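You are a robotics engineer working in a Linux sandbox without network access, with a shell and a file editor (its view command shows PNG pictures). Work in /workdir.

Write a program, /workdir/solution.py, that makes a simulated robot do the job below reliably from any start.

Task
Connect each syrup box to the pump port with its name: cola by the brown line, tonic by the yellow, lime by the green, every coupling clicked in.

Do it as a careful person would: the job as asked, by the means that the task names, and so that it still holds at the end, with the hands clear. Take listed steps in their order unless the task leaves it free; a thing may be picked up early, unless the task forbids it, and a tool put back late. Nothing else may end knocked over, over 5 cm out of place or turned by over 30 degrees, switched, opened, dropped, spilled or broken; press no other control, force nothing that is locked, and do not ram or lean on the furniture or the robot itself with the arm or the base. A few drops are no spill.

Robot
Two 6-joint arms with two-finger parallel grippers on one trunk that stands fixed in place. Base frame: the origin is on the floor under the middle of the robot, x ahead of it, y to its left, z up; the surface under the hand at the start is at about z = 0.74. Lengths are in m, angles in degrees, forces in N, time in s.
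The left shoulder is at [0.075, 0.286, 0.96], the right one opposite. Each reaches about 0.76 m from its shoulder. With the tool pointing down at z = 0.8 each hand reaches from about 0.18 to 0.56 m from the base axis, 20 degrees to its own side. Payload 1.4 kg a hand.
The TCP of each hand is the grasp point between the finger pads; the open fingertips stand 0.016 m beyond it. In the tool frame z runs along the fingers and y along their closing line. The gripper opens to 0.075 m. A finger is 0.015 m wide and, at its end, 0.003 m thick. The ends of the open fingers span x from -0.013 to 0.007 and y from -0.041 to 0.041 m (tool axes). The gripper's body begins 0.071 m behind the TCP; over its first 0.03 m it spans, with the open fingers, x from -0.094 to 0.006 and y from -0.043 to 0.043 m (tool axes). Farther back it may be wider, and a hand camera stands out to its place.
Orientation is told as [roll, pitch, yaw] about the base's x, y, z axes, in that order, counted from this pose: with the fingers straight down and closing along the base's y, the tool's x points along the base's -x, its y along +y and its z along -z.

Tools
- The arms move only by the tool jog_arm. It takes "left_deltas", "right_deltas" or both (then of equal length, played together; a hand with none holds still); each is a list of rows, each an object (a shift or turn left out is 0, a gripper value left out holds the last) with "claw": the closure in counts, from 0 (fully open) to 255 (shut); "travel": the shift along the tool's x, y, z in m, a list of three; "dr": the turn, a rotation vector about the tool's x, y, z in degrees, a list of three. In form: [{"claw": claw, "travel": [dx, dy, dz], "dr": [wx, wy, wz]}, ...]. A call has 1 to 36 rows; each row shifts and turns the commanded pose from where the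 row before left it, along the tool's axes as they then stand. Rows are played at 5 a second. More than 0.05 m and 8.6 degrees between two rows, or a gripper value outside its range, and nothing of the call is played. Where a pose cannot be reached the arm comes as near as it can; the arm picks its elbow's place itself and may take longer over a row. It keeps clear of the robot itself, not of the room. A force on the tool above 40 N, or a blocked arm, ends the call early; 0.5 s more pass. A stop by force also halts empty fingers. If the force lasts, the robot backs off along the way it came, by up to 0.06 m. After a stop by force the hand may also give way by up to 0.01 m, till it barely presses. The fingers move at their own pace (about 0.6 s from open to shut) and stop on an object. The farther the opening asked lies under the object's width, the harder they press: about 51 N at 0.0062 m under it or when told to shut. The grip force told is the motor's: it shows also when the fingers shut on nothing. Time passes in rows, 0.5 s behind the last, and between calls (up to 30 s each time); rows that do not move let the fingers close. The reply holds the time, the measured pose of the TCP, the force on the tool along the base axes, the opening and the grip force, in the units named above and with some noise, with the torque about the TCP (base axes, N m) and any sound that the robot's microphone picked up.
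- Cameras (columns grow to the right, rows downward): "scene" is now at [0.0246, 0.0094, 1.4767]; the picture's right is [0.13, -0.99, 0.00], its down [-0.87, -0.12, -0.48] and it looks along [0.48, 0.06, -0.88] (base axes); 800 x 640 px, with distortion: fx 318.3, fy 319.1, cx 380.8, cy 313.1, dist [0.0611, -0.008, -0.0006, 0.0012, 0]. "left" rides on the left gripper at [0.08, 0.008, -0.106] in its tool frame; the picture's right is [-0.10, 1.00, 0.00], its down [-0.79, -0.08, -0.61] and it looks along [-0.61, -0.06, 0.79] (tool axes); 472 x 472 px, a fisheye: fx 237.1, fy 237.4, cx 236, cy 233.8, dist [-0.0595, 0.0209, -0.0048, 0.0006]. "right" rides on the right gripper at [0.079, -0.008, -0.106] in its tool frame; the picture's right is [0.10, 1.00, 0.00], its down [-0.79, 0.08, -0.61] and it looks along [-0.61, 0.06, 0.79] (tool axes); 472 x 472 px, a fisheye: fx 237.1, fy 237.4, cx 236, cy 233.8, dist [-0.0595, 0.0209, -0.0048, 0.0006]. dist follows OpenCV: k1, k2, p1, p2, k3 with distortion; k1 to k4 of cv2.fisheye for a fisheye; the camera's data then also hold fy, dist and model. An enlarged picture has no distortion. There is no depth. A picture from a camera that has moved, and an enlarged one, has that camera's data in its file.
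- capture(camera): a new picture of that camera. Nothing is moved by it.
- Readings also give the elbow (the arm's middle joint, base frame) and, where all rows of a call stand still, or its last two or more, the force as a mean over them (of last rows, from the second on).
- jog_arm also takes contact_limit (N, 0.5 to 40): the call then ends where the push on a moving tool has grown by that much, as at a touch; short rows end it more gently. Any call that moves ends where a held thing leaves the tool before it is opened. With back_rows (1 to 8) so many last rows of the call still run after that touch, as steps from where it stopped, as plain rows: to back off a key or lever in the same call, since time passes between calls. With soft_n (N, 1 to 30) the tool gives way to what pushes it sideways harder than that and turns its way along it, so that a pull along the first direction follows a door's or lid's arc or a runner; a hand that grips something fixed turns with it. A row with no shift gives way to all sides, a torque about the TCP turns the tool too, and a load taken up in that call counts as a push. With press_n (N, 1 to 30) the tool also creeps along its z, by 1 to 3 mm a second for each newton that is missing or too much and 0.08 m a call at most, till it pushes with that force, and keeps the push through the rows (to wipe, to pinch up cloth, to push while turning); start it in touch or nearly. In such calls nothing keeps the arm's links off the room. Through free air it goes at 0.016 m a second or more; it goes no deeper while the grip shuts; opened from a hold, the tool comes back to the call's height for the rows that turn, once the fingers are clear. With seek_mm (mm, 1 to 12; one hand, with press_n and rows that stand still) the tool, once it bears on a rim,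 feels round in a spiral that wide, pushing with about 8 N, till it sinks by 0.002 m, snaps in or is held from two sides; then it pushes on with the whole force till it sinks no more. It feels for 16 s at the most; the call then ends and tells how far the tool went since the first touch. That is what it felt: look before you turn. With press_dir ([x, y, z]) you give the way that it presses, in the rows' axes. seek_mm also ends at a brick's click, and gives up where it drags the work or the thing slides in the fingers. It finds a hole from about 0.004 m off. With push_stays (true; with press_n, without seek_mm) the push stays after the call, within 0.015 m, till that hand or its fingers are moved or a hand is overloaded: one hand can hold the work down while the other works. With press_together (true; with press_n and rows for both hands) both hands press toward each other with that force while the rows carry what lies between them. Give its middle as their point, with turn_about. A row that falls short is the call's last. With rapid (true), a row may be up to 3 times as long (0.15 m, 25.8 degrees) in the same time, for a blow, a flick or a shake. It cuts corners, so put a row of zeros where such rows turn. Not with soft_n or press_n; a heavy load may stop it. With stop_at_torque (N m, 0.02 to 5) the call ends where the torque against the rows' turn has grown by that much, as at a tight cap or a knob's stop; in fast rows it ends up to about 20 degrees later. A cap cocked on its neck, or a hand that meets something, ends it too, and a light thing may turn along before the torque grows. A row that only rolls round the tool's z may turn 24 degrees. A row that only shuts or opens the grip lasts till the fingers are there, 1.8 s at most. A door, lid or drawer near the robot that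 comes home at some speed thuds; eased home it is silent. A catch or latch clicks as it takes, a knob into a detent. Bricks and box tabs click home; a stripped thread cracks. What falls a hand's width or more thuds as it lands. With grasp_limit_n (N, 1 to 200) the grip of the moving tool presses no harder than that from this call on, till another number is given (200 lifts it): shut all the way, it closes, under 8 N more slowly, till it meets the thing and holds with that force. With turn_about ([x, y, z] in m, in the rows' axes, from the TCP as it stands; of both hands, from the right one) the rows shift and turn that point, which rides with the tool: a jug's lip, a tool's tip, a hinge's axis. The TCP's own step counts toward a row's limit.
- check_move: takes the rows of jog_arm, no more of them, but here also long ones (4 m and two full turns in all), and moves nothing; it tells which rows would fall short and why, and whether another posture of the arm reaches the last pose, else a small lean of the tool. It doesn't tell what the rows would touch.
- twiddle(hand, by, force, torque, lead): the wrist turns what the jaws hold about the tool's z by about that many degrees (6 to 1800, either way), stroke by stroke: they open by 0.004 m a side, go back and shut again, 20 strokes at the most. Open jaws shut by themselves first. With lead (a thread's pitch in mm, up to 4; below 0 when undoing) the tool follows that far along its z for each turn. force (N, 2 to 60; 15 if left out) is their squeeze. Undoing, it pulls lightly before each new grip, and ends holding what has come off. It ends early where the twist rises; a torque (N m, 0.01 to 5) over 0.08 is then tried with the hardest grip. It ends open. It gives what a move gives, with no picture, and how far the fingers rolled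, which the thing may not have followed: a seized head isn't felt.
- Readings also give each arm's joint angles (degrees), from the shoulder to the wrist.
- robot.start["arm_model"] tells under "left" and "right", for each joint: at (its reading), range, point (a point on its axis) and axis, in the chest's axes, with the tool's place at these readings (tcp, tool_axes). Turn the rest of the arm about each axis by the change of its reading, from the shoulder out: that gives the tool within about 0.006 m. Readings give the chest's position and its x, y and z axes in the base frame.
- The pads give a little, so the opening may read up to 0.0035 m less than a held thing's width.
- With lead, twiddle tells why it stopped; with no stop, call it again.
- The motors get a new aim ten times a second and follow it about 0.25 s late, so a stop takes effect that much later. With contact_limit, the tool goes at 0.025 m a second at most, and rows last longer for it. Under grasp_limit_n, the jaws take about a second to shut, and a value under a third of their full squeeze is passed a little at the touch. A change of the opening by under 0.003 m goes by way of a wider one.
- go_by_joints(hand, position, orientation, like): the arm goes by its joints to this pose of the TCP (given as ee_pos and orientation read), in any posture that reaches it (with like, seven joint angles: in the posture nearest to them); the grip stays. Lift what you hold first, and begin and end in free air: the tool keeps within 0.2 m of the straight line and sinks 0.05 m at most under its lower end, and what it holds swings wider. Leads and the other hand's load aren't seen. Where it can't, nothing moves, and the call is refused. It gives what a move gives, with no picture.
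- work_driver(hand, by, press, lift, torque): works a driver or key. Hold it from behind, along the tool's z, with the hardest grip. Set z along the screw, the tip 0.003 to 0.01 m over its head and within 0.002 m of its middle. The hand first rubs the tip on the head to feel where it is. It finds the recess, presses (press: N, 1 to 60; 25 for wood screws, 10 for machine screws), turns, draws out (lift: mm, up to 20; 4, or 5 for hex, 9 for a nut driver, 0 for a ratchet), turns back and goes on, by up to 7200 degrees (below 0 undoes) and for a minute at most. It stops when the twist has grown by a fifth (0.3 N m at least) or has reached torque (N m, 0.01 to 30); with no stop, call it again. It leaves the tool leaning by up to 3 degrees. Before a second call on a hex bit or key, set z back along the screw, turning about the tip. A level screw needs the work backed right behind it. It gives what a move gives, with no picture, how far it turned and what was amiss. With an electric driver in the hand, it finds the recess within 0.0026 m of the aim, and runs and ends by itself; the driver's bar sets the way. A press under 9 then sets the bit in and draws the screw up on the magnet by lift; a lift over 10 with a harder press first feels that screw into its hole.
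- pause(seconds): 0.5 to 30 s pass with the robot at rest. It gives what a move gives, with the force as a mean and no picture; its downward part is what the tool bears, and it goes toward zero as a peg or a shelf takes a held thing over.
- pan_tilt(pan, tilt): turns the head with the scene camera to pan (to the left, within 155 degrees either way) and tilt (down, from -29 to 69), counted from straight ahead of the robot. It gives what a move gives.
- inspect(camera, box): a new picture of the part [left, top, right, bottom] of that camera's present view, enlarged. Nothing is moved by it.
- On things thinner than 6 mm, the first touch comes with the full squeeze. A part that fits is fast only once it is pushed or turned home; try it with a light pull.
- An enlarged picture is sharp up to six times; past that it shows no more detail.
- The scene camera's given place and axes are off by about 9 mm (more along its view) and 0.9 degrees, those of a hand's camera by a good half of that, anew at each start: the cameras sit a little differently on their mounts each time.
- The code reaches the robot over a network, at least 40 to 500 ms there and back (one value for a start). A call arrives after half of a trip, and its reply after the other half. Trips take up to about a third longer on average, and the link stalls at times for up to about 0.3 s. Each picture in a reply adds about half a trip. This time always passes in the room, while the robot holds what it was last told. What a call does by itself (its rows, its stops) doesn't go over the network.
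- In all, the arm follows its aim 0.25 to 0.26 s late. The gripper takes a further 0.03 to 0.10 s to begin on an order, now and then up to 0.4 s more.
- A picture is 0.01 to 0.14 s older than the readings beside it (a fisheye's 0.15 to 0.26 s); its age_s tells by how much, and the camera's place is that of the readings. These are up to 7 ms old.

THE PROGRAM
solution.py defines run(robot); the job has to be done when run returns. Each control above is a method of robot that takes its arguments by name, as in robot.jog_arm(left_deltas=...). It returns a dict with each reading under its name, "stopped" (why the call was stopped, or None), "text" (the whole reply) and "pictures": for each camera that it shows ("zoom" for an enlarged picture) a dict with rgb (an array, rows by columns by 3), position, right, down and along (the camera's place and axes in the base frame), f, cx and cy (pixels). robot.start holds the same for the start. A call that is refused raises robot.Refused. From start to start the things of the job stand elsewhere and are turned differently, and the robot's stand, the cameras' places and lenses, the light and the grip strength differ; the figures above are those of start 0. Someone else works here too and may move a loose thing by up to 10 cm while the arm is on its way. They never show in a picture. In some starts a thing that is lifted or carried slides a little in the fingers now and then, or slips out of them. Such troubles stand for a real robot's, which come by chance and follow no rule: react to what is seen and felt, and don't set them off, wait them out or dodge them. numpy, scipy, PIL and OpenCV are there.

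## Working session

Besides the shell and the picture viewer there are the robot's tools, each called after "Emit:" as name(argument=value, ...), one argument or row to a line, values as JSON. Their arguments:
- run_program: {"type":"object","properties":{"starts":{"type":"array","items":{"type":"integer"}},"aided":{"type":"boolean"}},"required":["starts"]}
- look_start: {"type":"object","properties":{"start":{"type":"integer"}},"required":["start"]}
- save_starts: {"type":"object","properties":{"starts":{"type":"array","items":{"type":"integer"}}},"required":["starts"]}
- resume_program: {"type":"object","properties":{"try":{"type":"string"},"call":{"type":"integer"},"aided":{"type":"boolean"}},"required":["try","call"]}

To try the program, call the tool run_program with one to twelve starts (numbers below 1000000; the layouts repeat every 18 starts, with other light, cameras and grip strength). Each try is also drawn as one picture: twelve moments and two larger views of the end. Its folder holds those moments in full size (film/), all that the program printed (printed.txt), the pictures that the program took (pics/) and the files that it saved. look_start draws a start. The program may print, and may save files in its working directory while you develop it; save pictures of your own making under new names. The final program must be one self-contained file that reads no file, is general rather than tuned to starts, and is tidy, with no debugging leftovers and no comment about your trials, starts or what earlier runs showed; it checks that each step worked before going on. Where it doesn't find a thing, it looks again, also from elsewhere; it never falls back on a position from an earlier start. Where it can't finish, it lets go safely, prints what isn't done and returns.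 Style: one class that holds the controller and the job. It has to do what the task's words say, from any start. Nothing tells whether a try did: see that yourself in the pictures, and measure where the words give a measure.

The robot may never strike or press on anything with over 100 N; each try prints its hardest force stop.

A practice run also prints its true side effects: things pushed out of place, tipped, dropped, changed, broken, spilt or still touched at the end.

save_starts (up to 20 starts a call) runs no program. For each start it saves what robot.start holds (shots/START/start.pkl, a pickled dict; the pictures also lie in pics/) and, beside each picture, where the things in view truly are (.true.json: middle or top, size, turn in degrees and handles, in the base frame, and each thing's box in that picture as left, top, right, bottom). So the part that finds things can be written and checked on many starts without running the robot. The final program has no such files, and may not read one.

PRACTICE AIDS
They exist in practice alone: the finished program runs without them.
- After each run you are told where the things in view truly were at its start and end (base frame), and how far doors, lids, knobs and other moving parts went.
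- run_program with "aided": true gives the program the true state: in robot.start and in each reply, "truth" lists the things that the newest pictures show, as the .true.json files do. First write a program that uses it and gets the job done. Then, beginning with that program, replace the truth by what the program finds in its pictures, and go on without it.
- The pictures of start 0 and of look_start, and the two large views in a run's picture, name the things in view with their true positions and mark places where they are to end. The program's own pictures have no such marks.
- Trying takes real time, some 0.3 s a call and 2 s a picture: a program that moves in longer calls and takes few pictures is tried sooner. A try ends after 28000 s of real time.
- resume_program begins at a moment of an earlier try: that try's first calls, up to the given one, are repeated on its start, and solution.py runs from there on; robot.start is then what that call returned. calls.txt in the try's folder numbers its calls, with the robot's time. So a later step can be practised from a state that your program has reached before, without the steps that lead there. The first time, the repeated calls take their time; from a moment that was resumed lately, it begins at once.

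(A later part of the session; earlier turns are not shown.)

View /workdir/runs/025_start207/film.png

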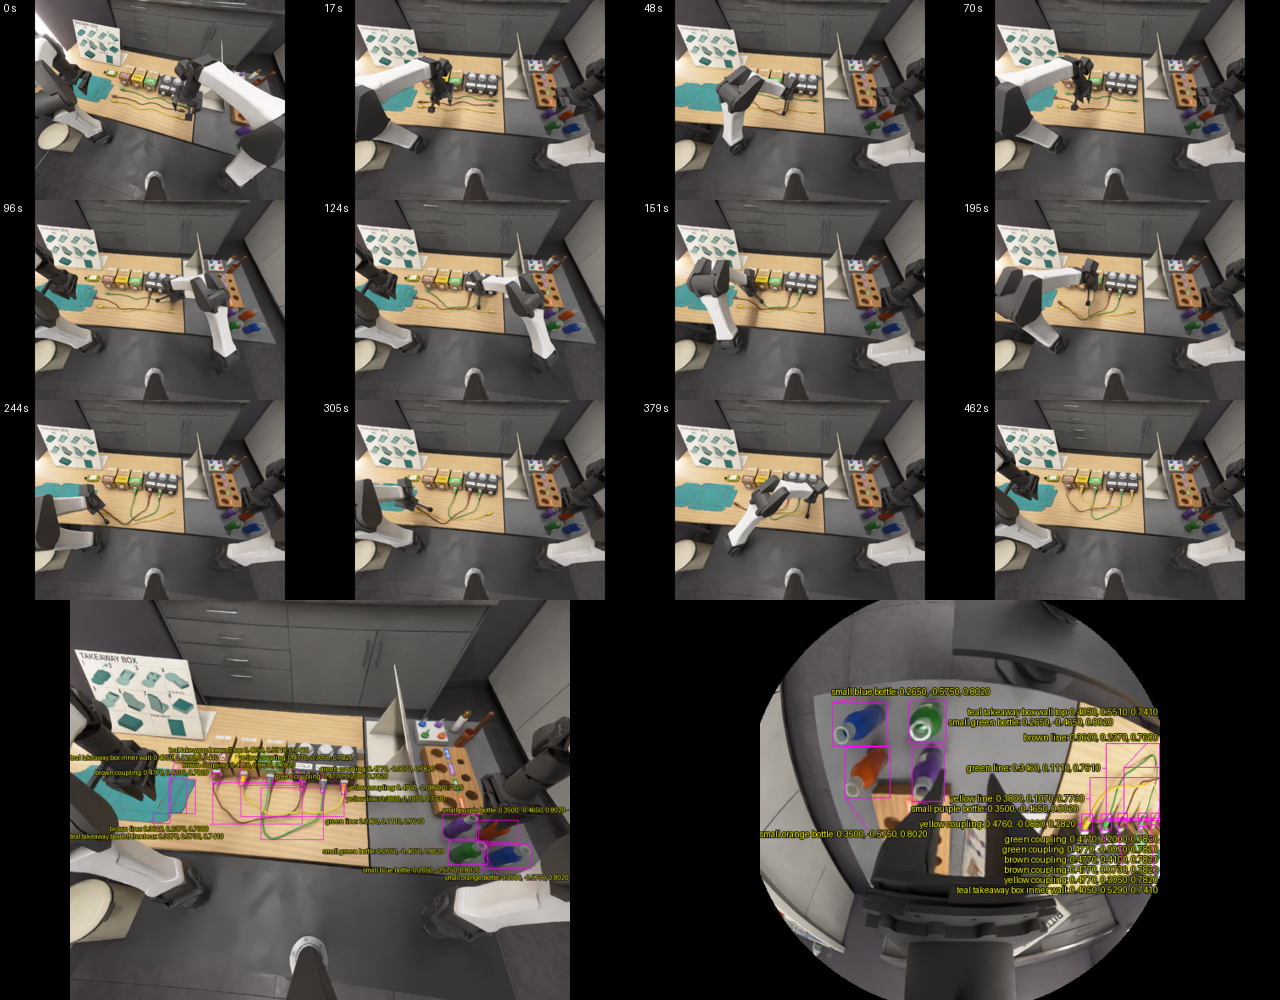

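```bash
cd /workdir && awk '/== \(.box., .LIME/,/== \(.pump., .TONIC/' runs/025_start207/log.txt | grep -v "find_held\|find_hole\|corner\|bear" | cut -c1-230 | head -90
```

```text
== ('box', 'LIME') t 132.9
  #36 find_ports [('bC', 0.89, [0.49, 0.402]), ('bT', 0.93, [0.49, 0.298]), ('bL', 0.9, [0.489, 0.195])] 1.2s
  #37 find_ports [('pT', 0.94, [0.472, -0.077])] 0.7s
  #38 find_couplings [(0.79, [0.48, 0.418], 53), (0.27, [0.3, -0.506], -18), (0.21, [0.256, -0.449], 29)] 0.3s
  grip choice left rpy [  0. -30.   0.] w 0.026 at [-64.    0.   -6.5] False room 12 clutter 0.01 margin 56 1.0s
    reach err [-0.3 -5.5 -0.8] miss [-0.6  0.  -0.1 -0.1  0.7  0.4] lag [-0.1  0.  -0.  -0.1  0.   0. ] t 141.7
  #39 find_lying_coupling (0.04, array([  9.5,   8.5, -12.7,   3.2,  -1. ,  -1.9]), array([0.57, 0.91], dtype=float32)) 2.1s
    reach err [-2.7  1.4 -0.9] miss [ 0.4  0.1 -0.2 -0.2  0.3  0.1] lag [ 0.1  0.1 -0.2 -0.2  0.1  0.1] t 146.3
  #40 find_lying_coupling (0.008, array([-1.1, -3.6,  4.9,  0.5,  0.3, -0.4]), array([0.58, 0.85])) 0.5s
    reach err [4.3 2.7 2.2] miss [0.4 0.1 0.2 0.7 0.1 0.3] lag [ 0.3  0.1 -0.2  0.2  0.2  0.2] t 148.6
  #41 find_lying_coupling (0.008, array([-1.5, -3. ,  0.5,  0.5,  0.1, -0. ]), array([0.67, 0.9 ])) 0.7s
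    reach err [-3.3  0.3  3.5] miss [-0.2  0.6  0.1 -1.6 -0.7 -0.2] lag [ 0.2  0.4 -0.2 -0.6 -0.1  0.1] t 150.8
  #42 find_lying_coupling (0.008, array([-0.7, -1.2,  0.5,  0.6,  0.3,  0.1]), array([0.63, 0.94])) 0.7s
    reach err [-3.6  1.5  3. ] miss [ 0.1  0.5  0.3 -1.7 -0.3  0.2] lag [ 0.2  0.7 -0.  -1.3 -0.3  0.2] t 152.9
  #43 find_lying_coupling (0.008, array([ 0.2, -0.4, -0.2, -0.1,  0. , -0.1]), array([0.63, 0.93])) 0.6s
    reach err [-4.   1.2  2.9] miss [ 0.1  0.5  0.2 -1.7 -0.3  0.1] lag [ 0.2  0.9  0.1 -2.1 -0.5  0.2] t 155.2
  #44 find_lying_coupling (0.008, array([-0.7, -0. , -0.2,  0. ,  0.2,  0. ]), array([0.63, 0.93])) 0.6s
  grip 0.0053 49.9
  lay [0.423 0.382 0.741] 51.71444927310479
   ! 165.1 ['stopped in row 16 (left hand): the force on the tool passed its limit at 40 N (the readings are from after the stop); the commanded pose is now the measured one']
  SETBACK stopped in row 16 (left hand): the force on the tool passed its limit at 40 N (the readings are from after the stop); the commanded pose is now the measured one t 165.1
== ('box', 'LIME') t 170.5
  #45 find_ports [('bC', 0.89, [0.49, 0.402]), ('bT', 0.93, [0.49, 0.298]), ('bL', 0.9, [0.489, 0.195])] 1.1s
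  #46 find_ports [('pT', 0.95, [0.472, -0.077])] 0.6s
  #47 find_couplings [(0.8, [0.42, 0.374], 48), (0.27, [0.3, -0.506], -18), (0.21, [0.262, -0.448], 144)] 0.3s
  grip choice left rpy [  0. -30.   0.] w 0.034 at [-9.  0. -4.] True room 24 clutter 0.00 margin 46 1.6s
    reach err [-2.8 -2.3 -3.2] miss [-0.1 -0.1 -0.5  0.1  0.7  0.7] lag [ 0.  -0.1 -0.2  0.   0.   0. ] t 179.5
  #48 find_lying_coupling (0.04, array([  7.9,  10.1, -10.7,   3.1,  -0.7,  -5.5]), array([0.63, 0.95], dtype=float32)) 2.6s
    reach err [-0.3  0.5 -1.4] miss [ 0.2 -0.4  0.3 -0.3  0.2  0. ] lag [ 0.1 -0.3 -0.1 -0.1  0.1  0. ] t 184.3
  #49 find_lying_coupling (0.008, array([-0.5, -1.9,  1.8,  0.5,  0.1,  0.1]), array([0.64, 0.88])) 0.6s
    reach err [2.8 1.  3.5] miss [ 0.1  0.3  0.5 -0.5  0.   0.1] lag [ 0.1 -0.1  0.2 -0.3  0.1  0.1] t 186.8
  #50 find_lying_coupling (0.008, array([-1.3, -3.7,  1. ,  0.8,  0.3, -0. ]), array([0.57, 0.88])) 0.7s
    reach err [2.7 0.  1.2] miss [-0.   0.1  0.1  0.4 -0.  -0.1] lag [ 0.1 -0.1  0.2 -0.1  0.1  0. ] t 189.1
  #51 find_lying_coupling (0.008, array([ 0.4, -1.2,  0.9,  0.1,  0.2, -0. ]), array([0.61, 0.91])) 0.6s
  grip 0.0165 49.7
    reach err [ 1.8  2.4 -0.6] miss [ 0.3 -0.1 -0.1  0.4 -0.   0.6] lag [ 0.3 -0.1  0.1  0.1  0.1  0.4] t 195.2
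  #52 find_station (array([ 4.5, -6.5,  6.4,  2.9,  1.4, -4. ]), array([0.62, 0.87], dtype=float32)) 1.2s
    reach err [1.  1.3 0.1] miss [ 0.2 -0.1  0.1  0.  -0.2 -0. ] lag [ 0.4 -0.1  0.2  0.1 -0.   0.3] t 199.0
    reach err [-2.1 -2.6 -1.3] miss [-0.5 -0.1 -0.3  0.2 -0.1 -0.3] lag [ 0.1 -0.1  0.1  0.2 -0.   0.2] t 201.8
    reach err [ 0.3 -0.8 -0.8] miss [-0.1 -0.3  0.4 -0.4  0.1  0.2] lag [ 0.1 -0.3  0.3 -0.  -0.   0.3] t 204.3
    reach err [-0.4 -0.6 -0.2] miss [-0.1  0.  -0.2  0.2 -0.  -0.2] lag [ 0.1 -0.3  0.2  0.1 -0.   0.2] t 205.8
    reach err [-2.2  0.7 -1.1] miss [-0.1 -0.1  0.1 -0.6 -0.4 -0. ] lag [ 0.1 -0.3  0.2 -0.3 -0.2  0.2] t 208.5
    reach err [-3.2  0.6  0.1] miss [ 0.2  0.3 -0.2 -0.7  0.6 -0.1] lag [ 0.1 -0.3  0.2 -0.3 -0.2  0.2] t 211.1
   ! 217.1 ['heard: snap']
  SNAP
== ('box', 'TONIC') t 229.5
  #61 find_ports [('bC', 0.89, [0.49, 0.402]), ('bT', 0.93, [0.49, 0.298])] 1.0s
  #62 find_ports [('pT', 0.94, [0.472, -0.077])] 0.7s
  #63 find_couplings [(1.0, [0.342, -0.098], -59), (0.99, [0.298, 0.392], 66), (0.45, [0.603, 0.622], 12)] 0.6s
  grip choice left rpy [  0. -30. -16.] w 0.040 at [-8.7  2.5 -4. ] True room 124 clutter 0.08 margin 18 2.3s
    reach err [-2.3 -2.3 -2. ] miss [ 0.  -0.3  0.  -0.6  0.8  0.7] lag [ 0.  -0.2  0.  -0.3  0.1  0.1] t 239.8
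  #64 find_lying_coupling (0.04, array([ 7.2,  9.2, -5.5,  1.2, -1.5, -2.9]), array([0.68, 0.88], dtype=float32)) 2.4s
    reach err [-0.8  0.3  1.1] miss [ 0.   0.3  0.1 -0.6 -0.2 -0. ] lag [ 0.  -0.   0.1 -0.6  0.1  0.1] t 244.4
  #65 find_lying_coupling (0.008, array([-1.7,  0.2, -2.7,  2.1, -0.1,  0.6]), array([0.64, 0.94])) 0.6s
    reach err [ 1.   1.8 -0.6] miss [ 0.4 -0.3  0.   0.7  0.1  0.5] lag [ 0.2 -0.2  0.1 -0.2  0.1  0.3] t 247.1
  #66 find_lying_coupling (0.008, array([-1.7, -3.5,  0.9,  0.3,  0.4, -0.2]), array([0.56, 0.89])) 0.6s
    reach err [-3.1 -0.2 -0.3] miss [ 0.1  0.2 -0.1 -0.8  0.  -0.1] lag [ 0.3 -0.1  0.1 -0.6  0.1  0.3] t 249.3
  #67 find_lying_coupling (0.008, array([-0.1, -1.2, -0. ,  0.3,  0.2, -0.3]), array([0.47, 0.8 ])) 0.6s
  grip 0.0202 50.0
  SETBACK the fingers did not hold the coupling squarely t 256.9
== ('box', 'TONIC') t 262.3
  #68 find_ports [('bC', 0.89, [0.49, 0.402]), ('bT', 0.93, [0.49, 0.298])] 0.8s
  #69 find_ports [('pT', 0.94, [0.472, -0.077])] 0.8s
  #70 find_couplings [(1.0, [0.342, -0.095], -59), (0.98, [0.297, 0.4], 59), (0.45, [0.603, 0.622], 12)] 0.5s
  grip choice left rpy [  0. -30.  24.] w 0.045 at [-8.2 -3.7 -4. ] True room 112 clutter 0.05 margin 29 2.3s
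    reach err [-2.6 -2.8 -1.3] miss [ 0.   0.1 -0.2 -0.3  0.9  0.8] lag [ 0.   0.1 -0.1 -0.2  0.1  0.1] t 272.9
  #71 find_lying_coupling (0.04, array([ 4.1, 11.4, -5.8,  2. , -0.4, -2.6]), array([0.67, 0.91], dtype=float32)) 2.5s
    reach err [0.8 1.9 0.3] miss [ 0.4 -0.3  0.4 -0.1  0.   0.2] lag [ 0.2 -0.1  0.1 -0.2  0.1  0.2] t 277.6
  #72 find_lying_coupling (0.008, array([-1.3, -0.2, -0.7,  1.8,  0.5,  0.4]), array([0.61, 0.84])) 0.6s
    reach err [-0.4 -1.  -1.6] miss [-0.2 -0.1 -0.5  0.7 -0.  -0.3] lag [ 0.1 -0.1 -0.2  0.2  0.1  0.1] t 280.1
  #73 find_lying_coupling (0.008, array([-1.8, -3.7,  0.4,  0.2,  0.6, -0. ]), array([0.54, 0.8 ])) 0.6s
    reach err [1.  0.8 1. ] miss [-0.  -0.   0.4 -0.5 -0.3 -0. ] lag [ 0.1 -0.1  0.  -0.1  0.1  0.1] t 282.2
  #74 find_lying_coupling (0.008, array([ 2.4,  3.7,  0.7, -0.2, -0.4,  3.8]), array([0.49, 0.84])) 0.6s
   ! 284.1 ['heard: thud', 'stopped in row 1 (left hand): the force on the tool passed its limit at 40 N (the readings are from after the stop); the commanded pose is now the measured one']
  grip 0.0188 0.0
  SETBACK stopped in row 1 (left hand): the force on the tool passed its limit at 40 N (the readings are from after the stop); the commanded pose is now the measured one t 284.1
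== ('box', 'TONIC') t 289.6
  #75 find_ports [('bC', 0.89, [0.49, 0.402]), ('bT', 0.93, [0.49, 0.298])] 0.8s
  #76 find_ports [('pT', 0.94, [0.472, -0.077])] 0.7s
  #77 find_couplings [(1.01, [0.3, 0.434], 84), (0.99, [0.327, -0.077], -59), (0.45, [0.601, 0.623], 18)] 0.5s
  grip choice left rpy [  0. -30.   0.] w 0.026 at [-9.   0.   1.5] True room 125 clutter 0.32 margin 30 2.3s
    reach err [ 0.1 -3.8 -2.6] miss [-0.4 -0.8  0.4 -0.6  0.6  0.1] lag [-0.  -0.4  0.2 -0.3  0.   0. ] t 300.1
  #78 find_lying_coupling (0.04, array([ 8.4, 10.2, -5.7,  2.8, -1.9, -5.2]), array([0.66, 0.96], dtype=float32)) 2.2s
    reach err [ 0.2 -1.5 -0.2] miss [-0.2  0.1 -0.1 -0.1  0.2 -0.5] lag [-0.1 -0.4  0.1 -0.4  0.1 -0.3] t 304.4
  #79 find_lying_coupling (0.008, array([-0.6, -1. , -1.4,  1.1, -0.5, -0.1]), array([0.64, 0.93])) 0.7s
    reach err [0.6 0.5 1.2] miss [ 0.   0.2  0.1 -0.1 -0.1  0.1] lag [-0.1 -0.2  0.2 -0.4  0.1 -0.3] t 307.0
  #80 find_lying_coupling (0.008, array([-1.2, -3.5,  0.7,  0.2,  0.2, -0.2]), array([0.55, 0.88])) 0.6s
    reach err [-3.2  1.8  0.3] miss [ 0.1  0.1 -0.3 -0.1 -0.8  0.1] lag [-0.1 -0.2  0.2 -0.4 -0.7 -0.2] t 309.1
  #81 find_lying_coupling (0.008, array([-1.3,  0. ,  1.1, -0. ,  0.3,  1. ]), array([0.47, 0.88])) 0.7s
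    reach err [ 0.5  0.5 -0. ] miss [0.3 0.  0.  0.2 0.4 0.5] lag [ 0.  -0.2  0.2 -0.3 -0.5  0. ] t 311.4
```

```bash
cd /workdir && cat tools/ov.py tools/sh.py tools/summ.py; grep -n "" runs/025_start207/calls.txt | sed -n '70,135p' | cut -c1-150
```

```text
# ov.py run[:i,j] ... : overview pictures seen from above
exec(open('/workdir/tools/lib.py').read())
ims=[]
for a in sys.argv[2:]:
    r,_,sel=a.partition(':'); R=[(i,x) for i,x in enumerate(recs(r)) if x['fn']=='find_couplings']
    if sel: R=[R[k] for k in eval('['+sel+']')]
    ims+=[label(topdown(x['args'][0]),f"{r} #{i} {x['key'][0]} {x['key'][1]}") for i,x in R]
grid(ims,int(sys.argv[1]))
# sh.py cols size run:i,j ... : recorded pictures with the fitted model
exec(open('/workdir/tools/lib.py').read())
ims=[]
for a in sys.argv[3:]:
    r,_,sel=a.partition(':'); R=recs(r)
    for i in eval('['+sel+']'):
        x=R[i]; pic=x['args'][0]; o=x['out']; fn=x['fn']
        if fn=='find_station': im=draw(pic,o[0],station_edges(*x['args'][1:4])[0]); im[x['args'][5]==0]//=2
        elif fn=='find_hole': im=draw(pic,o[0],hole_edges()[0]); im[[a for a in x['args'] if getattr(a,'dtype',0)==np.uint8][0]==0]//=2
        elif fn.endswith('_coupling'): im=draw(pic,o[0],coupling_edges(inverse(o[0])[:3,3])[0])
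        elif fn=='find_fingers': im=draw(pic,o[0],finger_edges(x['args'][2])[0])
        else: im=pic['rgb'][:,:,::-1].copy()
        ims.append(label(im,f'{r} #{i}'))
grid(ims,int(sys.argv[1]),H=int(sys.argv[2]))
import sys,re,glob
for r in sys.argv[1:]:
  for d in sorted(glob.glob(f'/workdir/runs/{r}'),key=lambda d:int(d.split('start')[-1].split('_')[0])):
    out=[];cur=None
    for n,l in enumerate(open(d+'/log.txt'),1):
        if l.startswith('order'): out.append(l.split()[1])
        if l.startswith('=='):
            m=re.match(r"== \('(\w)\w*', '(\w)",l); out.append(f'| {m[1]}{m[2]}@{n}')
        if 'grip choice' in l: out.append(l.split()[2][0].upper()+('' if 'True' in l else '(lay)'))
        if 'SETBACK' in l:
            s=l.split('SETBACK')[1]
            for k,v in (('out of reach','REACH'),('get round','ROUND'),('40 N','F40'),('blocked','BLOCK'),('coupling was not where','LOC'),('port was not','PORT'),('before the hole','HOLE'),('slid back','SLID'),('in the fingers','HELD'),('not to be seen','UNSEEN'),('squarely','SQUARE'),('click','NOCLICK'),('stuck','STUCK'),('left the','DROP')):
                if k in s: out.append(v);break
            else: out.append(s.strip()[:40])
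        if 'SNAP' in l: out.append('ok')
        if 'Traceback' in l: out.append('EXC')
    print(d.split('/')[-1],' '.join(out))
70:70 112.4 s inspect
71:71 114.4 s jog_arm
72:72 117.0 s jog_arm
73:73 120.4 s jog_arm
74:74 121.7 s jog_arm
75:75 123.0 s jog_arm
76:76 124.3 s jog_arm
77:77 125.6 s jog_arm
78:78 127.1 s jog_arm
79:79 128.4 s jog_arm
80:80 129.5 s jog_arm
81:81 131.6 s jog_arm
82:82 132.9 s go_by_joints
83:83 133.1 s inspect
84:84 134.6 s inspect
85:85 135.5 s inspect
86:86 137.1 s check_move
87:87 141.7 s jog_arm
88:88 141.9 s inspect
89:89 146.3 s jog_arm
90:90 146.4 s inspect
91:91 148.6 s jog_arm
92:92 148.7 s inspect
93:93 150.8 s jog_arm
94:94 151.0 s inspect
95:95 152.9 s jog_arm
96:96 153.1 s inspect
97:97 155.2 s jog_arm
98:98 155.4 s inspect
99:99 158.3 s jog_arm
100:100 165.1 s jog_arm
101:101 166.6 s jog_arm
102:102 167.8 s jog_arm
103:103 169.1 s jog_arm
104:104 170.5 s go_by_joints
105:105 170.7 s inspect
106:106 172.0 s inspect
107:107 172.9 s inspect
108:108 175.2 s check_move
109:109 179.5 s jog_arm
110:110 179.8 s inspect
111:111 184.3 s jog_arm
112:112 184.6 s inspect
113:113 186.8 s jog_arm
114:114 187.0 s inspect
115:115 189.1 s jog_arm
116:116 189.3 s inspect
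117:117 192.1 s jog_arm
118:118 195.2 s jog_arm
119:119 195.4 s inspect
120:120 199.0 s jog_arm
121:121 199.2 s inspect
122:122 201.8 s jog_arm
123:123 202.0 s inspect
124:124 204.3 s jog_arm
125:125 205.8 s jog_arm
126:126 206.0 s inspect
127:127 208.5 s jog_arm
128:128 208.7 s inspect
129:129 211.1 s jog_arm
130:130 213.7 s jog_arm
131:131 217.1 s jog_arm
132:132 218.4 s jog_arm
133:133 219.7 s jog_arm
134:134 221.0 s jog_arm
135:135 222.3 s jog_arm
```

```bash
cd /workdir && python3 tools/sh.py 4 400 025_start207:66,67,73,74,80,81,43,44 && cp v/a.png v/b.png && python3 tools/ov.py 2 025_start207:3,4,5,6
```

```text
(no output)
```

View /workdir/v/b.png

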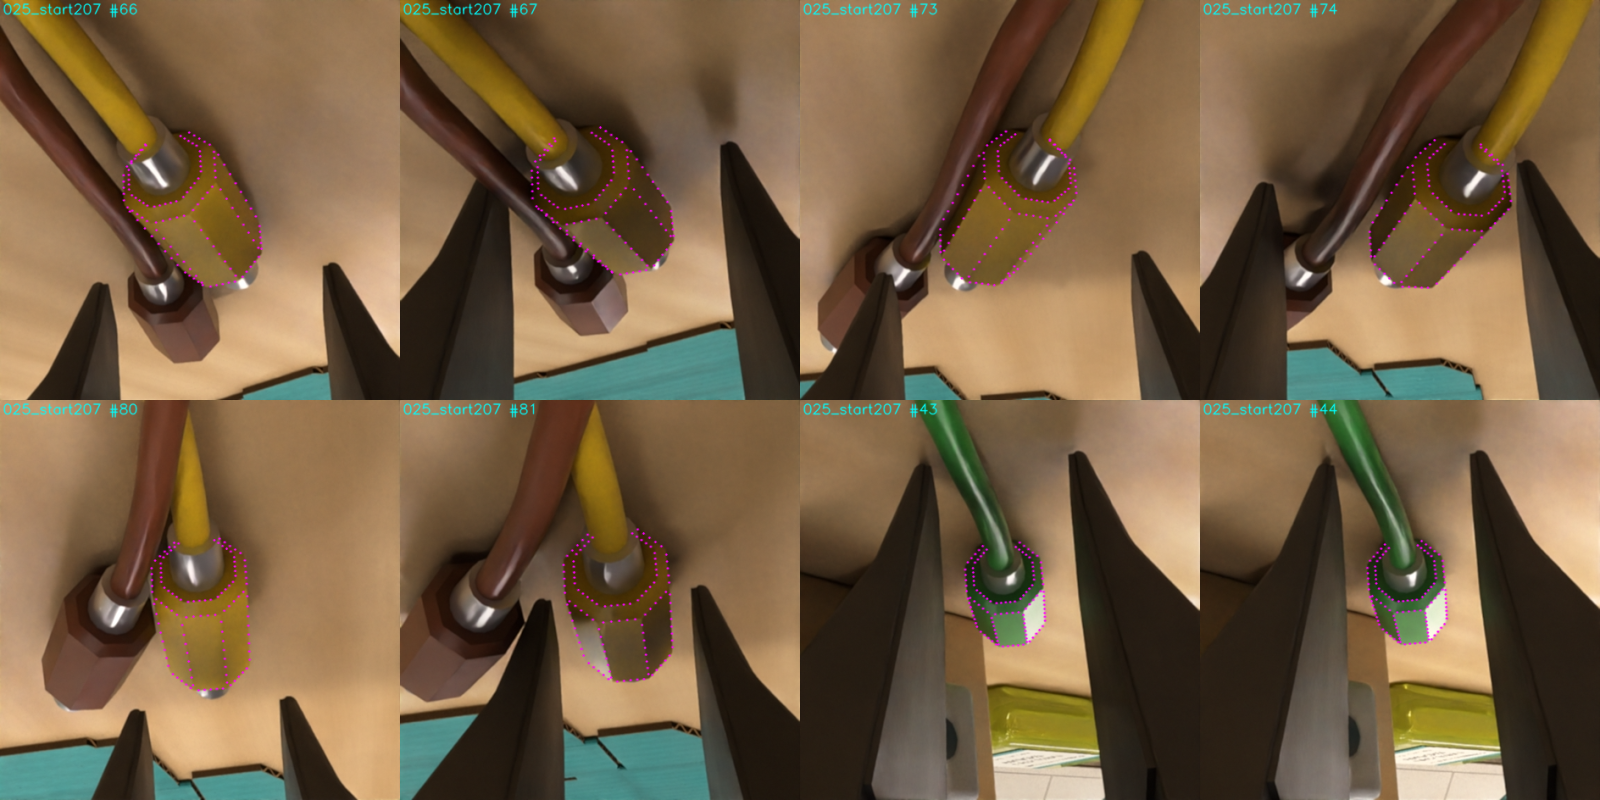

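View /workdir/v/a.png

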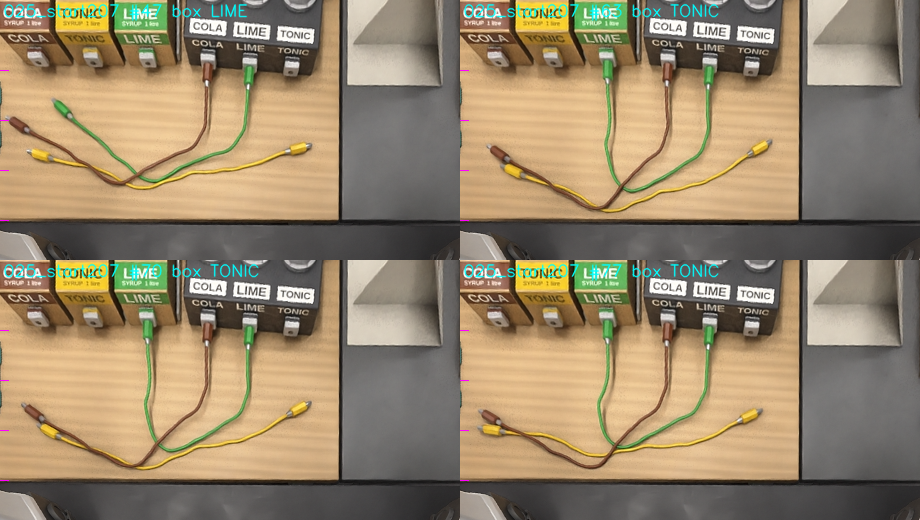

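```bash
cd /workdir && grep "find_ports\|==" runs/025_start210/log.txt | cut -c1-200; sed -n 3,70p runs/025_start204/log.txt | grep -v find_held | cut -c1-170
```

```text
  #0 find_ports [('bL', 0.91, [0.489, 0.093]), ('bT', 0.92, [0.488, 0.198]), ('bC', 0.91, [0.488, 0.302])] 1.2s
  #1 find_ports [('bL', 0.91, [0.489, 0.094]), ('pC', 0.9, [0.482, -0.036]), ('pL', 0.91, [0.474, -0.114]), ('pT', 0.91, [0.466, -0.194])] 1.5s
== ('pump', 'COLA') t 5.5
  #2 find_ports [('bL', 0.91, [0.489, 0.093]), ('bT', 0.92, [0.488, 0.198]), ('bC', 0.91, [0.488, 0.302])] 1.2s
  #3 find_ports [('bL', 0.91, [0.489, 0.094]), ('pC', 0.9, [0.482, -0.036]), ('pL', 0.92, [0.474, -0.114]), ('pT', 0.91, [0.466, -0.194])] 1.3s
== ('pump', 'LIME') t 80.4
  #17 find_ports [('bL', 0.91, [0.489, 0.093]), ('bT', 0.92, [0.488, 0.198]), ('bC', 0.91, [0.488, 0.302])] 1.1s
  #18 find_ports [('bL', 0.91, [0.489, 0.094]), ('pL', 0.89, [0.477, -0.113]), ('pT', 0.92, [0.467, -0.191])] 1.1s
== ('box', 'LIME') t 152.8
  #35 find_ports [('bL', 0.91, [0.489, 0.093]), ('bT', 0.92, [0.488, 0.198]), ('bC', 0.91, [0.488, 0.302])] 1.2s
  #36 find_ports [('bL', 0.91, [0.489, 0.094]), ('pT', 0.93, [0.467, -0.191])] 0.7s
== ('box', 'TONIC') t 225.4
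  #52 find_ports [('bT', 0.92, [0.488, 0.198]), ('bC', 0.91, [0.488, 0.302])] 0.8s
  #53 find_ports [('pT', 0.93, [0.467, -0.191])] 0.6s
== ('pump', 'TONIC') t 293.1
  #66 find_ports [('bC', 0.91, [0.488, 0.302])] 0.8s
  #67 find_ports [('pT', 0.92, [0.467, -0.191])] 0.7s
== ('box', 'COLA') t 363.7
  #82 find_ports [('bC', 0.91, [0.488, 0.302])] 0.8s
  #83 find_ports [] 0.6s
  #98 find_ports [] 0.5s
  #99 find_ports [] 0.5s
== ('pump', 'COLA') t 6.5
  #2 find_ports [('bC', 0.83, [0.48, 0.298]), ('bT', 0.81, [0.48, 0.196]), ('bL', 0.82, [0.479, 0.095])] 1.3s
  #3 find_ports [('bL', 0.81, [0.479, 0.095]), ('pC', 0.9, [0.47, -0.045]), ('pL', 0.89, [0.47, -0.121]), ('pT', 0.92, [0.47, -0.197])] 1.2s
  #4 find_couplings [(0.97, [0.37, 0.289], 89), (0.94, [0.375, -0.223], -90), (0.27, [0.415, -0.509], 174)] 0.3s
  grip choice right rpy [ -0. -30.   8.] w 0.029 at [-8.9 -1.3 -4. ] True room 46 clutter 0.00 margin 10 1.7s
  #5 find_fingers (array([-1.9,  6.4,  7.7, -0. , -0. , -0. ]), array([0.69, 0.78])) 0.2s
    reach err [-3.7 -0.8 -3.2] miss [ 0.3 -0.1 -0.5  0.1  0.8  0.4] lag [ 0.  -0.1 -0.3  0.1  0.   0. ] t 24.6
  #6 find_lying_coupling (0.04, array([ 6.4,  2.6, -7.5, -0.9,  0.8,  1.7]), array([0.64, 0.86], dtype=float32)) 2.4s
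    reach err [1.9 1.6 1.3] miss [-0.2  0.1  0.3 -0.1 -0.  -0.4] lag [-0.1 -0.  -0.1  0.   0.  -0.2] t 29.6
  #7 find_lying_coupling (0.008, array([ 3.8,  1.5,  0.5, -0.4,  0.1, -0.3]), array([0.62, 0.9 ])) 0.6s
    reach err [0.3 0.5 0.8] miss [-0.1  0.1  0.1 -0.1 -0.1  0. ] lag [-0.1  0.  -0.1 -0.   0.  -0.2] t 32.4
  #8 find_lying_coupling (0.008, array([ 0.6,  0.3,  0.6, -0.1,  0.2,  0. ]), array([0.51, 0.87])) 0.5s
    reach err [ 0.3 -0.7 -0. ] miss [ 0.1 -0.  -0.   0.1 -0.1  0.1] lag [-0.1  0.  -0.1  0.  -0.  -0.2] t 35.0
  #9 find_lying_coupling (0.008, array([ 0.2,  0.7,  0.6, -0. ,  0.2,  0. ]), array([0.4 , 0.79])) 0.6s
  grip 0.0167 54.5
    reach err [-0.1 -0.3 -0.5] miss [-0.  -0.1  0.1 -0.2 -0.1 -0.3] lag [-0.1 -0.1 -0.  -0.1 -0.1 -0.4] t 42.7
  #10 find_station (array([ 4.5, 13.4,  4.5,  1.1,  1.2,  1.4]), array([0.72, 0.89], dtype=float32)) 1.3s
    reach err [ 0.5 -2.1  0. ] miss [ 0.2 -0.   0.2 -0.4  0.   0.3] lag [-0.  -0.1  0.1 -0.3 -0.1 -0.2] t 46.9
  #12 find_hole (False, array([ 6.2, -2.7, -2. ]), array([0.78, 1.  ], dtype=float32)) 0.0s
    corner [-7.6 -0.2 -5.5] nose [-36.9   0.9   0.8] True
    reach err [ 0.2 -0.5  1. ] miss [ 0.   0.4 -0.5  0.6 -0.   0.4] lag [-0.   0.1 -0.2 -0.  -0.1  0. ] t 50.1
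  #14 find_hole (True, array([-0.1, -0.7,  0.3]), array([0.7, 1. ], dtype=float32)) 0.0s
    corner [-7.1 -0.1 -5.3] nose [-16.1   0.1  -2.3] True
    reach err [-0.5 -0.8 -0.2] miss [ 0.   0.2 -0.4  0.3 -0.   0. ] lag [ 0.   0.2 -0.4  0.1 -0.1  0. ] t 52.8
  #16 find_hole (True, array([-0.4,  0. , -0.1]), array([0.31, 0.93], dtype=float32)) 0.1s
    corner [-5.9 -0.2 -4.6] nose [-7.4 -0.3 -3.6] False
    reach err [-0.8 -0.5 -0.6] miss [-0.1 -0.2  0.4 -0.7 -0.2 -0.2] lag [-0.   0.1 -0.2 -0.2 -0.2  0. ] t 55.7
  #18 find_hole (True, array([-0. , -3.9,  7.1]), array([0.37, 0.1 ], dtype=float32)) 0.0s
    corner [-7.4  0.1 -6.1] nose [-4.  -1.5  4.6] False
    reach err [ 0.1 -0.6 -0.6] miss [ 0.1  0.  -0.2  0.2 -0.  -0.3] lag [ 0.   0.1 -0.3 -0.1 -0.2 -0.1] t 58.5
  #20 find_hole (True, array([ 0. , -0.4,  1. ]), array([0.27, 0.35], dtype=float32)) 0.0s
    corner [-5.6 -0.4 -5.1] nose [-5.4  0.3 -4.7] False
    reach err [-6.5 -2.4 -5.7] miss [-0.  -0.4 -0.2 -1.   0.7  0.2] lag [ 0.   0.1 -0.3 -0.1 -0.2 -0.1] t 61.7
    bear 8 tip [ 1.4 -5.2 -5.7] [-0.5  1.3 -0.3] F [-6. -1. -1.]
  #22 find_hole (True, array([ 0.1, -0.7,  2.6]), array([0.65, 1.  ], dtype=float32)) 0.0s
    corner [-6.7 -0.2 -5.9] nose [ 1.7 -5.1 -3.8] True
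    reach err [-1.2 -1.6 -2. ] miss [ 0.  -0.3  0.1 -0.4 -0.1  0. ] lag [ 0.  -0.  -0.3 -0.3 -0.3 -0.1] t 69.2
  #24 find_hole (False, array([-2.4,  3.4, -1.5]), array([0.77, 1.  ], dtype=float32)) 0.0s
    corner [-7.3 -0.  -5.3] nose [-28.3  -5.4  -4.4] True
    reach err [0.2 2.1 0.8] miss [-0.1 -0.2  0.6 -0.5  0.2  0.1] lag [-0.  -0.2  0.1 -0.6 -0.3 -0.1] t 72.2
  #26 find_hole (True, array([ 0. , -2.6, -0.2]), array([0.74, 1.  ], dtype=float32)) 0.0s
    corner [-7.4 -0.4 -5.9] nose [-15.8   5.4  -1.6] True
    reach err [2.6 0.3 0.7] miss [ 0.2  0.  -0.   0.6  0.1  0.3] lag [ 0.1 -0.1  0.  -0.3 -0.2  0.1] t 75.2
    reach err [-0.9 -0.8 -0.9] miss [ 0.   0.2 -0.6  0.5  0.1 -0.1] lag [ 0.1 -0.  -0.3 -0.  -0.2 -0. ] t 77.0
  #28 find_hole (True, array([ 0.5,  0. , -0.2]), array([0.72, 1.  ], dtype=float32)) 0.0s
    corner [-7.8 -0.8 -6.1] nose [-16.9  -0.5  -3.5] True
    reach err [0.8 1.  1.8] miss [-0.1  0.1  0.3 -0.3 -0.1 -0.1] lag [ 0.  -0.  -0.1 -0.1 -0.2 -0.1] t 79.8
  #30 find_hole (True, array([-0. ,  1.6,  7.6]), array([0.38, 0.25], dtype=float32)) 0.0s
    corner [-6.3 -0.2 -5.3] nose [-6.7  2.9  3.4] False
    reach err [-3.5 -0.6 -1. ] miss [-0.1 -0.1  0.2 -1.   0.2  0.2] lag [ 0.  -0.  -0.1 -0.1 -0.2 -0.1] t 82.6
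    bear 8 tip [ 7.5 -1.1  0.8] [-0.1 -0.1 -0.3] F [-6. -1. -3.]
   ! 88.8 ['heard: snap']
    bear 26 tip [24.2  2.4  1.1] [ 1.  -2.2 -0.2] F [-5. -1. -2.]
    bear 0 tip [12.1  1.5  0.4] [ 0.3 -0.5  0.7] F [-1. -2. -3.]
    bear -3 tip [10.3  3.2  0.2] [ 0.4 -0.2  0.4] F [ 4.  0. -1.]
    bear -6 tip [ 8.1  3.7 -0.5] [0.4 0.2 0.5] F [ 7.  0. -2.]
    bear 0 tip [11.2  2.9  0.4] [ 0.5 -0.4  0.1] F [ 2.  1. -3.]
  SNAP
```

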